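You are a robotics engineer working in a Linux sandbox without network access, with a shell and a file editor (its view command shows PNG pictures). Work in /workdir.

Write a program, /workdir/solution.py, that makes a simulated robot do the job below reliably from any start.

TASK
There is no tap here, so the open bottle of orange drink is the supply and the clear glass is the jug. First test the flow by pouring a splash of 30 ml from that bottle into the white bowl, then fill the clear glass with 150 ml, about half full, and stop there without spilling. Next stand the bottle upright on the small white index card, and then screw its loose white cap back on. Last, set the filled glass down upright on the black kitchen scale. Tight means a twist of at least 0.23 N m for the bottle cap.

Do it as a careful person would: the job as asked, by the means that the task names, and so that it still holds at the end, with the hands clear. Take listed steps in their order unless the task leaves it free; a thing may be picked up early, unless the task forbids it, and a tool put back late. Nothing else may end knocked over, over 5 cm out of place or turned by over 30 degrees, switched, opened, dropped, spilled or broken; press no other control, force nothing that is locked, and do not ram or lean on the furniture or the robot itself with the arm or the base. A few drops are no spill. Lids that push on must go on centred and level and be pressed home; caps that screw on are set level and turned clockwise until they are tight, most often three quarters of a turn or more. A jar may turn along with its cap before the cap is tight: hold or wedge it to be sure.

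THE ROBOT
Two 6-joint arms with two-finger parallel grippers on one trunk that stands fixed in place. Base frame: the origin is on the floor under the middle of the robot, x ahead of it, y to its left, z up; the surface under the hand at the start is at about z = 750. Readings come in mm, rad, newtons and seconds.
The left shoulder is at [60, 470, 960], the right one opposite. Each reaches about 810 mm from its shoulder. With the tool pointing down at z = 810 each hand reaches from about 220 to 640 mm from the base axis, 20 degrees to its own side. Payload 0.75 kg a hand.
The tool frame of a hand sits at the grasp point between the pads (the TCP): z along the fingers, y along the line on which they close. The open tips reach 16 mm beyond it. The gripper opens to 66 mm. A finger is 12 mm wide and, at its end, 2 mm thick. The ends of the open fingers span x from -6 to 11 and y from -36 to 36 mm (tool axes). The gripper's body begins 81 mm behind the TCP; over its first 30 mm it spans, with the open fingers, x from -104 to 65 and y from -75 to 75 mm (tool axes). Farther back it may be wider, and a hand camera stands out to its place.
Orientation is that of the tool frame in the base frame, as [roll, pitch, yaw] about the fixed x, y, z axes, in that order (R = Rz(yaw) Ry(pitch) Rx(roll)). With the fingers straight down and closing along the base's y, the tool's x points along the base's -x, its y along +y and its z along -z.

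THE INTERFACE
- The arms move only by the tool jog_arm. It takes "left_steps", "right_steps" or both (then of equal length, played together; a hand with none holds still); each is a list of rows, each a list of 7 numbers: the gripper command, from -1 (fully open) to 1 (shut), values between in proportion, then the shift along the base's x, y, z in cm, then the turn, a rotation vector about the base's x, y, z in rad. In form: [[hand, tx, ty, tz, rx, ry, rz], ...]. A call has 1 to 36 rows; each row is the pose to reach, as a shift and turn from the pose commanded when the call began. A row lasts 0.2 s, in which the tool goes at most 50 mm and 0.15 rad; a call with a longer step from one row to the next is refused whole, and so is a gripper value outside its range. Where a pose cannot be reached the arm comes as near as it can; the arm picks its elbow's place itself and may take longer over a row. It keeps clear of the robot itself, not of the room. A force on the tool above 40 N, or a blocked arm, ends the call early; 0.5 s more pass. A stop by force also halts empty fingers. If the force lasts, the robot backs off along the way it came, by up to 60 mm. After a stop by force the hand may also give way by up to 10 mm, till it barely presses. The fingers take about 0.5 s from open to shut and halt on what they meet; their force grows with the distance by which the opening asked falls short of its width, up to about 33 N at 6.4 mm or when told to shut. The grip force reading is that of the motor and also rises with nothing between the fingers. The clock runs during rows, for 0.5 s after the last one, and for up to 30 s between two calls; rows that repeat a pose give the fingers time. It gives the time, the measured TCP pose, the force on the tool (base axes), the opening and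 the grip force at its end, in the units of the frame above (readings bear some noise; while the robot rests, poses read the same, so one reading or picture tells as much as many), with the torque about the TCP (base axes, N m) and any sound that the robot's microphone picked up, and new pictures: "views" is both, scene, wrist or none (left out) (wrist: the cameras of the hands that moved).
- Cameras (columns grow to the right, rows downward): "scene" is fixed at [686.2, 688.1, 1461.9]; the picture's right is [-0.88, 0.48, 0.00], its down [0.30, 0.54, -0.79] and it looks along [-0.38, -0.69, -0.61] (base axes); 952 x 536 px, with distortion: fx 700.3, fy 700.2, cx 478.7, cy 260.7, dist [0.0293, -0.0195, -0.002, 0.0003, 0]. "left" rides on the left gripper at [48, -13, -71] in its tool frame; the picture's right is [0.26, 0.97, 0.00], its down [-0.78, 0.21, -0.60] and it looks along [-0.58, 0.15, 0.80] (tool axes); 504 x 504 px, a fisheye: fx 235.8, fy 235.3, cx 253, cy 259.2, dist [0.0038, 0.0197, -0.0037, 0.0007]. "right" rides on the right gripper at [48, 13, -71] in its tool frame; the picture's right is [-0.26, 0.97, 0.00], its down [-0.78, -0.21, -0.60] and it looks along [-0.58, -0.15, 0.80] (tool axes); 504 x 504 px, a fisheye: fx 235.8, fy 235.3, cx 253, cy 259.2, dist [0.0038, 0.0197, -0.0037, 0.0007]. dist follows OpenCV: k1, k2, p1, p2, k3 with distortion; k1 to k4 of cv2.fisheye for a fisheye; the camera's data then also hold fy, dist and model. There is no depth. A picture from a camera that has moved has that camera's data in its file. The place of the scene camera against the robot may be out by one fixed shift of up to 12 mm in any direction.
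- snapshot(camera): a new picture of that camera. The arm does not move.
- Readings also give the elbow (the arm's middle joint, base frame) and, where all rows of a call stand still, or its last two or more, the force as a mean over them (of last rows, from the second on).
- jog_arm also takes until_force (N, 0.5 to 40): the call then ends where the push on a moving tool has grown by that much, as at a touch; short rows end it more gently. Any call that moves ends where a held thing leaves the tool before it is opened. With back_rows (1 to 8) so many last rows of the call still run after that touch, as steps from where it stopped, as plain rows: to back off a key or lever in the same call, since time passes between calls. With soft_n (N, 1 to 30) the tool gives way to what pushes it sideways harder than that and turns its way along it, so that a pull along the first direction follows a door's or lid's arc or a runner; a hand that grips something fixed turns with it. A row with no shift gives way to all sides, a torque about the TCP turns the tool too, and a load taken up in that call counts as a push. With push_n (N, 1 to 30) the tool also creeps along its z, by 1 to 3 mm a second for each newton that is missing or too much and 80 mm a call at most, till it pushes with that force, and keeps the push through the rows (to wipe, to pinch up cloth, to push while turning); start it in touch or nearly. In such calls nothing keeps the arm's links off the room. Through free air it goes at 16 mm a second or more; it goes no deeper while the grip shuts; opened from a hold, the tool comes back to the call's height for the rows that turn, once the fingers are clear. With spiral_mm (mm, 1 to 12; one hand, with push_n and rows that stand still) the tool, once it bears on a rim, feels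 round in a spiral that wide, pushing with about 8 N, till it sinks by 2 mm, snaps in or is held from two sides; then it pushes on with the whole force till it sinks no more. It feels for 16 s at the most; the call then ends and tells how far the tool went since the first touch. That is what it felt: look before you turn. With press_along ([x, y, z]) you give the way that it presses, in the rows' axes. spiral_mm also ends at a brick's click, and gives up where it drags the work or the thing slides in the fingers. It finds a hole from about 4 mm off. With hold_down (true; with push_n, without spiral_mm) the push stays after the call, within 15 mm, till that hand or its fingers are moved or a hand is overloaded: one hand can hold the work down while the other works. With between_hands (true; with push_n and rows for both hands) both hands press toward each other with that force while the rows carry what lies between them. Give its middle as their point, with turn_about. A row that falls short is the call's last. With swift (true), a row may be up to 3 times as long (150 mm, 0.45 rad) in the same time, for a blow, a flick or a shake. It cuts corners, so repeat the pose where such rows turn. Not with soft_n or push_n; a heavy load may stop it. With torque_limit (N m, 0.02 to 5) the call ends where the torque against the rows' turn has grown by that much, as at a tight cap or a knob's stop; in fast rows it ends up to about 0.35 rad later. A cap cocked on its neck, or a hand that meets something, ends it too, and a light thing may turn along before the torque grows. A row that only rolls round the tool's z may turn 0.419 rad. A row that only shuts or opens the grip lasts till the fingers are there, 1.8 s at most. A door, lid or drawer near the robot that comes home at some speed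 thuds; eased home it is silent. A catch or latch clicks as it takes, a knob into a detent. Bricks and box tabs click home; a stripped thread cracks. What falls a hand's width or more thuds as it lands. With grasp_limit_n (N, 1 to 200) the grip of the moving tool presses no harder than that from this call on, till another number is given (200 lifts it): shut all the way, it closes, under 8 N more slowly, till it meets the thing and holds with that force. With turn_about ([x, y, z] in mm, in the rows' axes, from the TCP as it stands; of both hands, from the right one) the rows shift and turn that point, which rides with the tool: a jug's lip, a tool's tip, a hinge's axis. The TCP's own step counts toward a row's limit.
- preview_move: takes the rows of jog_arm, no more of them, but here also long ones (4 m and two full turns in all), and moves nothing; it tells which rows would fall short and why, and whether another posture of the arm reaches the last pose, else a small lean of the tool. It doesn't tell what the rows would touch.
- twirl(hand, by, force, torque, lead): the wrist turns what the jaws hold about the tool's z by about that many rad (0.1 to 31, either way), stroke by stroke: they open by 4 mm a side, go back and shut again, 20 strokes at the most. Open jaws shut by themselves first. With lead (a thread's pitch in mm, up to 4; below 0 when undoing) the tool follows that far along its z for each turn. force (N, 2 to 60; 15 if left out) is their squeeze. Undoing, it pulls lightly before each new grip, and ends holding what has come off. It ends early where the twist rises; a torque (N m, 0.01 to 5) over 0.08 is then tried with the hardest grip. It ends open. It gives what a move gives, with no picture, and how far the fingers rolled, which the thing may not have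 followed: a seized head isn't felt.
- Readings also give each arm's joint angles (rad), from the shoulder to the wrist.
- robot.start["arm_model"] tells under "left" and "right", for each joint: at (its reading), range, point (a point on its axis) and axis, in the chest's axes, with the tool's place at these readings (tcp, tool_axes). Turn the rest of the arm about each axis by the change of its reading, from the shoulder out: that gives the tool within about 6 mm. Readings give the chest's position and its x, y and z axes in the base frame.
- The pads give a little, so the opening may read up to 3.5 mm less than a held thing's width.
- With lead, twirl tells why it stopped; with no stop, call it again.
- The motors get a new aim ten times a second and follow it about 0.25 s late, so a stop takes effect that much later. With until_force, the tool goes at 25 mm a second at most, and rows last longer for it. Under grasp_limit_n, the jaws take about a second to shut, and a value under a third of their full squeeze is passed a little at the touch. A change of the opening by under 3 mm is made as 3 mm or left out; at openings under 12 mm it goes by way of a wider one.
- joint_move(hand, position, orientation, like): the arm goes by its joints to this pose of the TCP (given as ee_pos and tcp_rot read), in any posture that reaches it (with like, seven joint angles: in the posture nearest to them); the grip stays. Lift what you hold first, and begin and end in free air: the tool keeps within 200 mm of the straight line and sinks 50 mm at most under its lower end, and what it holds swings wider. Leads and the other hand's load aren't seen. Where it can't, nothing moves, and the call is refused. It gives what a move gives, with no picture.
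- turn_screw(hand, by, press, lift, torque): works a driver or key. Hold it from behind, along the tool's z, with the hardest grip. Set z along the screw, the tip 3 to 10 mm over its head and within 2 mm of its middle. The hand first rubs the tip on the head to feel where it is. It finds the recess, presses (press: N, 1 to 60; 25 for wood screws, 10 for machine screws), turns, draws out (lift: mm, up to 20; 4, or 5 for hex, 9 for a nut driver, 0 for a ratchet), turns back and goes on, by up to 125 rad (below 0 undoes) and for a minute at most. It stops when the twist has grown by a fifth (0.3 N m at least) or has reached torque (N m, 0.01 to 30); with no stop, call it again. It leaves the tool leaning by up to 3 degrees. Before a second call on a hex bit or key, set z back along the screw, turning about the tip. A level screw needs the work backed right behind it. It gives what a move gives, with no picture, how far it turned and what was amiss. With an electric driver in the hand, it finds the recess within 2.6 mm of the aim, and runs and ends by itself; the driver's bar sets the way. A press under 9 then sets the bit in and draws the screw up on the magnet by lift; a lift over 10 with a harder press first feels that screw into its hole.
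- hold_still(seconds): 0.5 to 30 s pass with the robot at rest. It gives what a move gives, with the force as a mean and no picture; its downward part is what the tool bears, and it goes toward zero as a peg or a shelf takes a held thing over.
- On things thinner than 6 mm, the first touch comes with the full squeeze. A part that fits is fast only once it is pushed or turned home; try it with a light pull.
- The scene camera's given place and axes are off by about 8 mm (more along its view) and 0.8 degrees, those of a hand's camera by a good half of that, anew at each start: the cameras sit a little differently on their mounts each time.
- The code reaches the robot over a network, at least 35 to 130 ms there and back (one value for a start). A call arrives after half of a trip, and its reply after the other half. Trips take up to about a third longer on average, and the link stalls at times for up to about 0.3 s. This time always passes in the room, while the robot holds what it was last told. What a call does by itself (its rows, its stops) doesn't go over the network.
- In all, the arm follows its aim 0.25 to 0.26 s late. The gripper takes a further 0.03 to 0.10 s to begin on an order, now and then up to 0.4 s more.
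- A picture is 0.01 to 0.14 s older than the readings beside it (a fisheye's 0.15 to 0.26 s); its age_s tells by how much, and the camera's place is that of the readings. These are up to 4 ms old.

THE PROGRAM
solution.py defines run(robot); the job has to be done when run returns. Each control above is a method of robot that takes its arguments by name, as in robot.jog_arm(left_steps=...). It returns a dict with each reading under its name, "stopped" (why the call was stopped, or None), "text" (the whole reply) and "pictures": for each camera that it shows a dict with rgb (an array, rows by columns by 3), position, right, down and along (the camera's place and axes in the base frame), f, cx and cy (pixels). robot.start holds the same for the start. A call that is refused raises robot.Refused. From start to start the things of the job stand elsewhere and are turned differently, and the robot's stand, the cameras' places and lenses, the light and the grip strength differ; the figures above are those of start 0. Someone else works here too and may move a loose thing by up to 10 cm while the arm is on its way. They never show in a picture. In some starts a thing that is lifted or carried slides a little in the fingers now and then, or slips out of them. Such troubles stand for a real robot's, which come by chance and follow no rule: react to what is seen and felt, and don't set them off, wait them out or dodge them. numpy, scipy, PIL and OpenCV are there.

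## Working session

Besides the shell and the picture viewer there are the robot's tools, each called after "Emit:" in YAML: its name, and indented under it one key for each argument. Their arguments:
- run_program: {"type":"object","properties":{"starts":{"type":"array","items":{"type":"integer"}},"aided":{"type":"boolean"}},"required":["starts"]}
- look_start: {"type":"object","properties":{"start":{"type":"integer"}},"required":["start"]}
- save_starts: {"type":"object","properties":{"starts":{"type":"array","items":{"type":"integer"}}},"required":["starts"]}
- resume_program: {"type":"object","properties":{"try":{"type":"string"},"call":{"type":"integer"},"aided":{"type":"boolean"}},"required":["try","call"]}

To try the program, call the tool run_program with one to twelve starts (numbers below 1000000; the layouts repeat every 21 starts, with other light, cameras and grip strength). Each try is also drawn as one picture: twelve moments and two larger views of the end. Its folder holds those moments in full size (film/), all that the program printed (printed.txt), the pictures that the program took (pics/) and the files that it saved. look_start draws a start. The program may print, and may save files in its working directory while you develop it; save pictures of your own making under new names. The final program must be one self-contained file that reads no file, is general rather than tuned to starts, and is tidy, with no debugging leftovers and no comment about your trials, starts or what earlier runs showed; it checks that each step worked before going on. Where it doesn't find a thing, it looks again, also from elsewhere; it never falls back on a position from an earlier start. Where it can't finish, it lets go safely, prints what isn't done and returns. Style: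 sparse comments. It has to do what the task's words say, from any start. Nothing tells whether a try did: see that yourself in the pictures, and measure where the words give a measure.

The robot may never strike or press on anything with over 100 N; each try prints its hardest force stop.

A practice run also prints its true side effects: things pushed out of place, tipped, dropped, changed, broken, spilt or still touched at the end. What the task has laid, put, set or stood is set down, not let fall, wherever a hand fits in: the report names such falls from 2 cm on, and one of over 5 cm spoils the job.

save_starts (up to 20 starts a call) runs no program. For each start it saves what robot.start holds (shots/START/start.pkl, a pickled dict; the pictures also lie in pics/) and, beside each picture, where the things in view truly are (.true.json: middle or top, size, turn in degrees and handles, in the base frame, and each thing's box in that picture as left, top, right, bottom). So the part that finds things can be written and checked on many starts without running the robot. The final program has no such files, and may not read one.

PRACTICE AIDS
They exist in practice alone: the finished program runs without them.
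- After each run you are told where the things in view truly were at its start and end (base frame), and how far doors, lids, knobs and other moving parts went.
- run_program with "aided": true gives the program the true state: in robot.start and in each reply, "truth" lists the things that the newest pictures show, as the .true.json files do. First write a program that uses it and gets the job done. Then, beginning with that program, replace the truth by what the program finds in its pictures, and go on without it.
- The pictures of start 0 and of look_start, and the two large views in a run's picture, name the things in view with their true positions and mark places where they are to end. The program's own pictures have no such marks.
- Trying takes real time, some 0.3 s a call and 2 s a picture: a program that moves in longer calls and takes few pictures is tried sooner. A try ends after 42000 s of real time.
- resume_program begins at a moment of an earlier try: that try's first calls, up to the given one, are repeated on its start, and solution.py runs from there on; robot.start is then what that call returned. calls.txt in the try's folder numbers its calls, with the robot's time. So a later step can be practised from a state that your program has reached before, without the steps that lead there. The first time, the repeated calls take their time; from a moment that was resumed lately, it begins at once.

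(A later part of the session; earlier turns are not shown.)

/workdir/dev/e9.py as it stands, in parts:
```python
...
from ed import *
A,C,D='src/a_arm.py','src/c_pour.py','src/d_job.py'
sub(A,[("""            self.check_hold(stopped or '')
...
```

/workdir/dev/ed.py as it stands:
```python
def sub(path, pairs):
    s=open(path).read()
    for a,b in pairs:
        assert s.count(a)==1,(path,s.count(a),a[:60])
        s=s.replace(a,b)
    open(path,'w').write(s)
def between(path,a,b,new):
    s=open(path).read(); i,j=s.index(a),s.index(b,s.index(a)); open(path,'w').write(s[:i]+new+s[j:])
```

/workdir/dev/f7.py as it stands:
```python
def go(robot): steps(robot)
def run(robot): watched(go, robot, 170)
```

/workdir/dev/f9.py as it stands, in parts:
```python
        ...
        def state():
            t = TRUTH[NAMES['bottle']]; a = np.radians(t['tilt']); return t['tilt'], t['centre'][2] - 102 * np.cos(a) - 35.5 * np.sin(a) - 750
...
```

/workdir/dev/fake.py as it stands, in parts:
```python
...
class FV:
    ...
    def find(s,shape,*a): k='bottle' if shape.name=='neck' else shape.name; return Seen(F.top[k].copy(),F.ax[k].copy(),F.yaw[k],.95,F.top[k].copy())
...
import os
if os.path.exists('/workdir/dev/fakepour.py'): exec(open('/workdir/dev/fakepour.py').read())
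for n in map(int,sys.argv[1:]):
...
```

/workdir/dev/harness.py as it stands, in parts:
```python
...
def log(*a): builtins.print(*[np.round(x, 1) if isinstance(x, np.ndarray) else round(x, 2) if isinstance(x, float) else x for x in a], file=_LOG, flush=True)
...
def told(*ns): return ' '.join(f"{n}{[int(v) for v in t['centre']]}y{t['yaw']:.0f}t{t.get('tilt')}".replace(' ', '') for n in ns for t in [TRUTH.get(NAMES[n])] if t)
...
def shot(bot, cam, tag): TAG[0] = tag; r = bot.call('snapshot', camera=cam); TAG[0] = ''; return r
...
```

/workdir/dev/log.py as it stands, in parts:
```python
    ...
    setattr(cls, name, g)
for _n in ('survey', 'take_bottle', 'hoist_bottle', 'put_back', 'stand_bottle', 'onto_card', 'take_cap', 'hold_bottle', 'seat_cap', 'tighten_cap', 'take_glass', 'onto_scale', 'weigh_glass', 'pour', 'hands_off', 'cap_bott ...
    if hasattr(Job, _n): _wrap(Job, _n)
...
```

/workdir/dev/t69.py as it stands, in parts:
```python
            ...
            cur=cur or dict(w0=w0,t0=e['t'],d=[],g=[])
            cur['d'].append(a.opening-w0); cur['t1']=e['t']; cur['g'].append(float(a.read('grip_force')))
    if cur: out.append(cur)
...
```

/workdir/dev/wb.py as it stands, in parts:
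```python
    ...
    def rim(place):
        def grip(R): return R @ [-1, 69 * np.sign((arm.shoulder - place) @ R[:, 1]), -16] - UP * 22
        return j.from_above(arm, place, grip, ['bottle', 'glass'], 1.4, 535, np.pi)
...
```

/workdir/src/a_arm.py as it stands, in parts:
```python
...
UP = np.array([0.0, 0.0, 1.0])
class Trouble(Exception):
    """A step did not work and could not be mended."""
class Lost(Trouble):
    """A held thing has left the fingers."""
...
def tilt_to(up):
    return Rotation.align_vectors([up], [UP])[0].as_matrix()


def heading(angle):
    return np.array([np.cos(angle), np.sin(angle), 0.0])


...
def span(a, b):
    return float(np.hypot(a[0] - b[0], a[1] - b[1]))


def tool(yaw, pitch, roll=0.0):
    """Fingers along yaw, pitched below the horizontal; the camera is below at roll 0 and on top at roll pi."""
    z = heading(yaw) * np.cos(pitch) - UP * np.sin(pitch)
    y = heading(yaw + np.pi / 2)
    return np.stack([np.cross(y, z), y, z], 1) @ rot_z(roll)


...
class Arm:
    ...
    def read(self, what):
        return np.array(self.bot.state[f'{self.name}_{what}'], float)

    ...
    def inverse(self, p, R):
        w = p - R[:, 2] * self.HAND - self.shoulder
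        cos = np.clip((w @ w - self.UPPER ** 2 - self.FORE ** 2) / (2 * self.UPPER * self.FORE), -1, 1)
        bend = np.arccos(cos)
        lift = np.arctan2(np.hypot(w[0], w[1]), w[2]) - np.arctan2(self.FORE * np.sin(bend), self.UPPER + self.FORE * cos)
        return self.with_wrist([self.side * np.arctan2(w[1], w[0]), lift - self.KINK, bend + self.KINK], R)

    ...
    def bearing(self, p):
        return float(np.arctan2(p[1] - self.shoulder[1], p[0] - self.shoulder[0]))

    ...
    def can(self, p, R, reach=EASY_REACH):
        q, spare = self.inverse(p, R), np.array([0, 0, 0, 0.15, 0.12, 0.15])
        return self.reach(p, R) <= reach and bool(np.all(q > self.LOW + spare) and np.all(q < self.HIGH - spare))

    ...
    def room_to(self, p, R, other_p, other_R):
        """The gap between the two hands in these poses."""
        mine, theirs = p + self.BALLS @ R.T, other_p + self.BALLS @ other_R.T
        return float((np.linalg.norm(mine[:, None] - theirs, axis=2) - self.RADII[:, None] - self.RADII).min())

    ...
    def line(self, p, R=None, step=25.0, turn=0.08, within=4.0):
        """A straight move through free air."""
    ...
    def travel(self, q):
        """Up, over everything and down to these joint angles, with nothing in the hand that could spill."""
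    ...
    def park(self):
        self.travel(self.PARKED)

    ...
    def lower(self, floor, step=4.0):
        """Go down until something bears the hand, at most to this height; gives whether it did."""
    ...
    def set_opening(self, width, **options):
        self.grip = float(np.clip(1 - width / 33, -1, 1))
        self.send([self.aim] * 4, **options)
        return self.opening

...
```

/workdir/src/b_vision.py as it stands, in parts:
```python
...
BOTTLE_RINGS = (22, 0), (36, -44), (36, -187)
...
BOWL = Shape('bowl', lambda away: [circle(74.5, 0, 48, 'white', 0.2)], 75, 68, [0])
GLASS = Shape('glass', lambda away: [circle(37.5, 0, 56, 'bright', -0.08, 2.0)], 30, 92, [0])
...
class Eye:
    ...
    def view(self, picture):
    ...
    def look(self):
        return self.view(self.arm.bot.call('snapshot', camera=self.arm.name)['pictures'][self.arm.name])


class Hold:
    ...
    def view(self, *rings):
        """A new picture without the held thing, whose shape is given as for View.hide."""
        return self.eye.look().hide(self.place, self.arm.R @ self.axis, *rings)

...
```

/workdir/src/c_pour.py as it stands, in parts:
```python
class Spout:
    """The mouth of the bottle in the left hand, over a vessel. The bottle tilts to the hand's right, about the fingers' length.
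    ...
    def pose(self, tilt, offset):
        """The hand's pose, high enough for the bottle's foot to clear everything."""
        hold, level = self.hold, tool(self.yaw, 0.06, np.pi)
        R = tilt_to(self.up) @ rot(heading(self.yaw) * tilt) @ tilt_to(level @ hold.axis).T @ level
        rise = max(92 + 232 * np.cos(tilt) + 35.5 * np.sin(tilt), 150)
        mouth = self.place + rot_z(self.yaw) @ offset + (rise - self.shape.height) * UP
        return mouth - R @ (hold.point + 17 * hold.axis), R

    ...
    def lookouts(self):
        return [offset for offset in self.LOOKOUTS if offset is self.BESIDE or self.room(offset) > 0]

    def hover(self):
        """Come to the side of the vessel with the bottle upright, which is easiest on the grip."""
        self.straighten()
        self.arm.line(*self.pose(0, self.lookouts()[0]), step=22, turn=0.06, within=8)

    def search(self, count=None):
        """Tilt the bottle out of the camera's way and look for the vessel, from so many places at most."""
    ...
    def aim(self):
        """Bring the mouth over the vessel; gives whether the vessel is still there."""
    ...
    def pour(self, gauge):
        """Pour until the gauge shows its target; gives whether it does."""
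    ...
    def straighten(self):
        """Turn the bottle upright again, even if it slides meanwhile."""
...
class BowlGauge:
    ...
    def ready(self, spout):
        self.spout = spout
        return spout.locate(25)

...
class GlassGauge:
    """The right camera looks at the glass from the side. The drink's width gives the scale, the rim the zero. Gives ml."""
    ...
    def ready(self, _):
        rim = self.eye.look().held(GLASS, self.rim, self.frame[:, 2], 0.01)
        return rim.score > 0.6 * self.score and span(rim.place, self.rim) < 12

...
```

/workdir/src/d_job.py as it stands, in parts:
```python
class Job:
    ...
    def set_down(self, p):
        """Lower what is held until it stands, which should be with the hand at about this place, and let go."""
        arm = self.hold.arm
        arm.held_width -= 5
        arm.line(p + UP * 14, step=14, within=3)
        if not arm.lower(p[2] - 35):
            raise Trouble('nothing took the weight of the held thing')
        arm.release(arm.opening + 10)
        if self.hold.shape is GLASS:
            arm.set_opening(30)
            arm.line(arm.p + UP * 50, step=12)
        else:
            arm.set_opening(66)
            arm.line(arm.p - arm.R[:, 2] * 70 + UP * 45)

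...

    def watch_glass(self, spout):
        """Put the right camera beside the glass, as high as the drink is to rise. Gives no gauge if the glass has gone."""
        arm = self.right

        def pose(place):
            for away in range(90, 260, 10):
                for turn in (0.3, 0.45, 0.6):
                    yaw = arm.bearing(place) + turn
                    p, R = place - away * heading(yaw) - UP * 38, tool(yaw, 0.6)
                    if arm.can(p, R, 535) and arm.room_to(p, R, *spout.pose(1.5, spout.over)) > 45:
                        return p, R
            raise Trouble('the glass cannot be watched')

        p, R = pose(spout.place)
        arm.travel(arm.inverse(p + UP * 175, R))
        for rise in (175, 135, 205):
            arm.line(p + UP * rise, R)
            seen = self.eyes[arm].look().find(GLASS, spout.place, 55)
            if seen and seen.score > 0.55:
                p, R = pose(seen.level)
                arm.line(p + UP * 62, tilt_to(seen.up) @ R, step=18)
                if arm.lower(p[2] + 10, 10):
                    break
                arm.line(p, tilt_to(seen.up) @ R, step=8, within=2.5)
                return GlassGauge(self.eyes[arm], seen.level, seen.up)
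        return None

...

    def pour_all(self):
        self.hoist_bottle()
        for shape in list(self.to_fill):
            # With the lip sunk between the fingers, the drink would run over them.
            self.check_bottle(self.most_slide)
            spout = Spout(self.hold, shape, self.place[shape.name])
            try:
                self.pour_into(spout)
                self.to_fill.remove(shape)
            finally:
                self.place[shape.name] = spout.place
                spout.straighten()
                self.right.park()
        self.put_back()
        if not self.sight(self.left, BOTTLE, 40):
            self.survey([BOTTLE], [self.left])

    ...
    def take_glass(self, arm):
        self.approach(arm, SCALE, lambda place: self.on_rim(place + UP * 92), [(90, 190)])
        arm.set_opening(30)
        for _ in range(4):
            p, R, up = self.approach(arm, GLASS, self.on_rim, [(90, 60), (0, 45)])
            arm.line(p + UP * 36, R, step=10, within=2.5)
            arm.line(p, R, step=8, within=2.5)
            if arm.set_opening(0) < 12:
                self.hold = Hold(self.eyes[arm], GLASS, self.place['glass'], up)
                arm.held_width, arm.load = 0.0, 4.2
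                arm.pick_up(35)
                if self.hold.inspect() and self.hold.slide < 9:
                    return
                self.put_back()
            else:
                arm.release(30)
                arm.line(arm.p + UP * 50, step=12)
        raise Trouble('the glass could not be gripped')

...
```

View /workdir/view/024_start0.png

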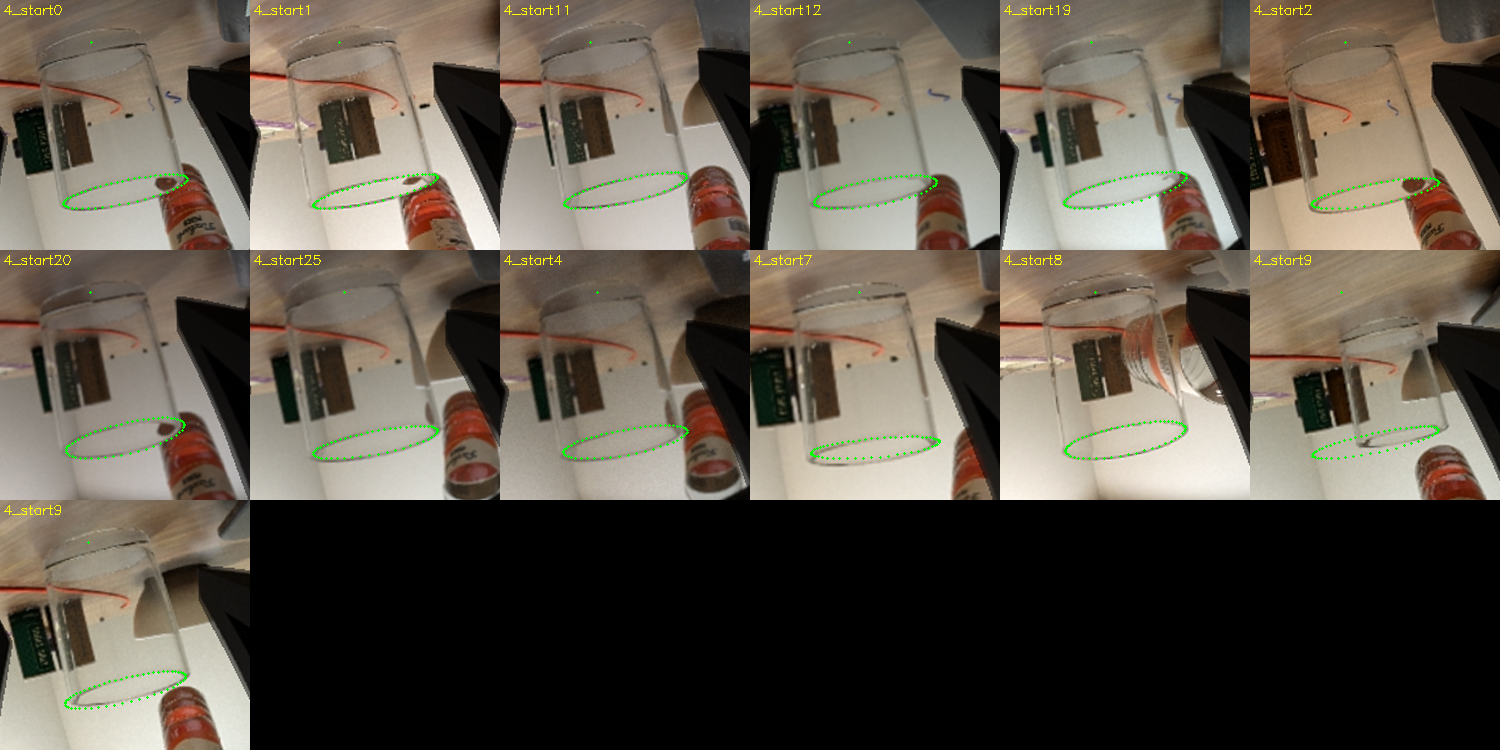

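```bash
cd /workdir; cat > dev/e10.py <<'E'
import sys; sys.path.insert(0,'/workdir/dev')
from ed import *
A,C,D='src/a_arm.py','src/c_pour.py','src/d_job.py'
between(D,"    def watch_glass(","    def pour_all(",'''    def beside_glass(self, spout, place):
        """The right hand's pose in which its camera is beside the glass, as high as the drink is to rise."""
        arm = self.right
        for away in range(90, 260, 10):
            for turn in (0.3, 0.45, 0.6):
                yaw = arm.bearing(place) + turn
                p, R = place - away * heading(yaw) - UP * 38, tool(yaw, 0.6)
                if arm.can(p, R, 535) and arm.room_to(p, R, *spout.pose(1.5, spout.over)) > 45:
                    return p, R
        raise Trouble('the glass cannot be watched')

    def overlook_glass(self, spout):
        p, R = self.beside_glass(spout, spout.place)
        if span(self.right.p, p) > 60:
            self.right.travel(self.right.inverse(p + UP * 175, R))
        return p, R

    def watch_glass(self, spout):
        """Bring the right camera down beside the glass. Gives no gauge if the glass has gone."""
        arm = self.right
        p, R = self.overlook_glass(spout)
        for rise in (175, 135, 205):
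            arm.line(p + UP * rise, R)
            seen = self.eyes[arm].look().find(GLASS, spout.place, 55)
            if seen and seen.score > 0.55:
                p, R = self.beside_glass(spout, seen.level)
                arm.line(p + UP * 62, tilt_to(seen.up) @ R, step=18)
                if arm.lower(p[2] + 10, 10):
                    break
                arm.line(p, tilt_to(seen.up) @ R, step=8, within=2.5)
                return GlassGauge(self.eyes[arm], seen.level, seen.up)
        return None

    def pour_into(self, spout):
        if spout.shape is GLASS:
            spout.hover()
            self.overlook_glass(spout)
        for _ in range(4):
            if not spout.search(3):
                self.right.park()
                if not spout.search():
                    raise Trouble(f'the {spout.shape.name} was not found')
            found = spout.place
            gauge = self.bowl_gauge if spout.shape is BOWL else self.watch_glass(spout)
            if gauge and spout.aim() and span(spout.place, found) < 25 and gauge.ready(spout):
                if not spout.pour(gauge):
                    raise Trouble(f'the {spout.shape.name} did not get its {gauge.TARGET} ml')
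                self.left.load = self.bottle_weight = self.bottle_weight - 0.01 * gauge.TARGET
                return
            self.right.park()
        raise Trouble(f'the bottle could not be brought over the {spout.shape.name}')

''')
sub(C,[("        self.straighten()\n        self.arm.line(*self.pose(0, self.lookouts()[0])","        self.arm.line(*self.pose(0, self.lookouts()[0])"),
("span(rim.place, self.rim) < 12","span(rim.place, self.rim) < 20")])
sub(D,[("            if arm.set_opening(0) < 12:\n","            if 1 < arm.set_opening(0) < 12:\n"),
("raise Trouble('nothing took the weight of the held thing')","raise Lost('nothing took the weight of the held thing')")])
E
python3 dev/e10.py; cat >> dev/wb.py <<'E'
_rt = Spout.run_to
def _lrt(self, gauge):
    if self.shape is BOWL: old = TAG[0]; TAG[0] = 'over'; self.hold.view(*BOTTLE_RINGS).find(self.shape, self.place, 25); TAG[0] = old
    _rt(self, gauge); log('CUT', self.shape.name, self.arm.bot.state['t'])
Spout.run_to = _lrt
_pr = Spout.pour
def _lpr(self, gauge):
    log('POUR', self.shape.name, 'point', self.hold.point, 'axis', np.degrees(self.hold.axis), 'grip', float(self.arm.read('grip_force')), told('bottle', self.shape.name))
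    r = _pr(self, gauge); shot(self.arm.bot, 'scene', 'poured'); shot(self.arm.bot, 'left', 'poured'); TAG[0] = 'pour'; return r
Spout.pour = _lpr
E
sed -i "s/'watch_glass', 'draw_card'/'watch_glass', 'overlook_glass', 'draw_card'/" dev/log.py
python3 dev/build.py dev/log.py dev/wb.py dev/f7.py; cd tmp && python3 ../dev/fake.py $(seq 0 20) | grep -v "wb\]" | cut -c1-200 | head -40
```

```text
1772 lines
[26, 140] wet s 20 0 634 turn 4.77 pour:5gl survey:11bo wb:-17bo
[28, 149] wet s 28 1 650 turn 4.76 pour:7gl survey:11bo wb:-17bo
  !! pour stand 224 129 ['steps', 'pour', 'pour_all', 'pour_into', 'search', 'sweep', '_c3', '_j']
[26, 154] wet s 27 2 632 turn 4.76 pour:6gl survey:10bo wb:-17bo
[25, 150] wet s 25 3 621 turn 4.76 pour:8gl survey:10bo seat_cap:9hands wb:-17bo
[28, 155] wet s 28 4 677 turn 4.76 pour:5gl wb:-17bo
[26, 154] wet s 27 5 635 turn 4.76 pour:5gl wb:-17bo
[26, 155] wet s 27 6 645 turn 4.76 pour:5gl survey:11bo wb:-17bo
[26, 150] wet s 26 7 615 turn 4.75 pour:8gl survey:12bo seat_cap:7hands tighten_:12hands wb:-17bo
[29, 140] wet s 21 8 642 turn 4.76 pour:5gl survey:11bo wb:-17bo
[28, 155] wet s 28 9 679 turn 4.76 pour:5gl seat_cap:12hands wb:-17bo
[27, 155] wet s 28 10 625 turn 4.76 pour:6gl survey:13bo seat_cap:9hands wb:-17bo
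[27, 150] wet s 27 11 671 turn 4.76 pour:7gl seat_cap:10hands wb:-17bo
[27, 149] wet s 28 12 674 turn 4.76 pour:8gl survey:11bo wb:-17bo
[26, 154] wet s 27 13 622 turn 4.76 pour:6gl survey:11bo wb:-17bo
[26, 155] wet s 27 14 642 turn 4.76 pour:6gl survey:10bo wb:-17bo
[26, 154] wet s 26 15 614 turn 4.76 pour:6gl survey:11bo seat_cap:10hands wb:-17bo
[28, 154] wet s 28 16 624 turn 4.76 pour:6gl survey:10bo wb:-18bo
[27, 149] wet s 28 17 628 turn 4.76 pour:8gl survey:11bo seat_cap:9hands wb:-17bo
[27, 153] wet s 28 18 614 turn 4.76 pour:6gl survey:10bo wb:-17bo
  !! pour right range [ 1.08  0.49  0.76 -0.    1.91  1.07] 0.0 582 ['steps', 'pour', 'park', 'travel', 'draw_in', 'stretch', 'swing', 'take_over', '_c3', 'joint_move']
[26, 154] wet s 26 19 616 turn 4.76 pour:6gl survey:12bo wb:-17bo
[26, 155] wet s 27 20 679 turn 4.76 pour:5gl survey:12bo wb:-17bo
```

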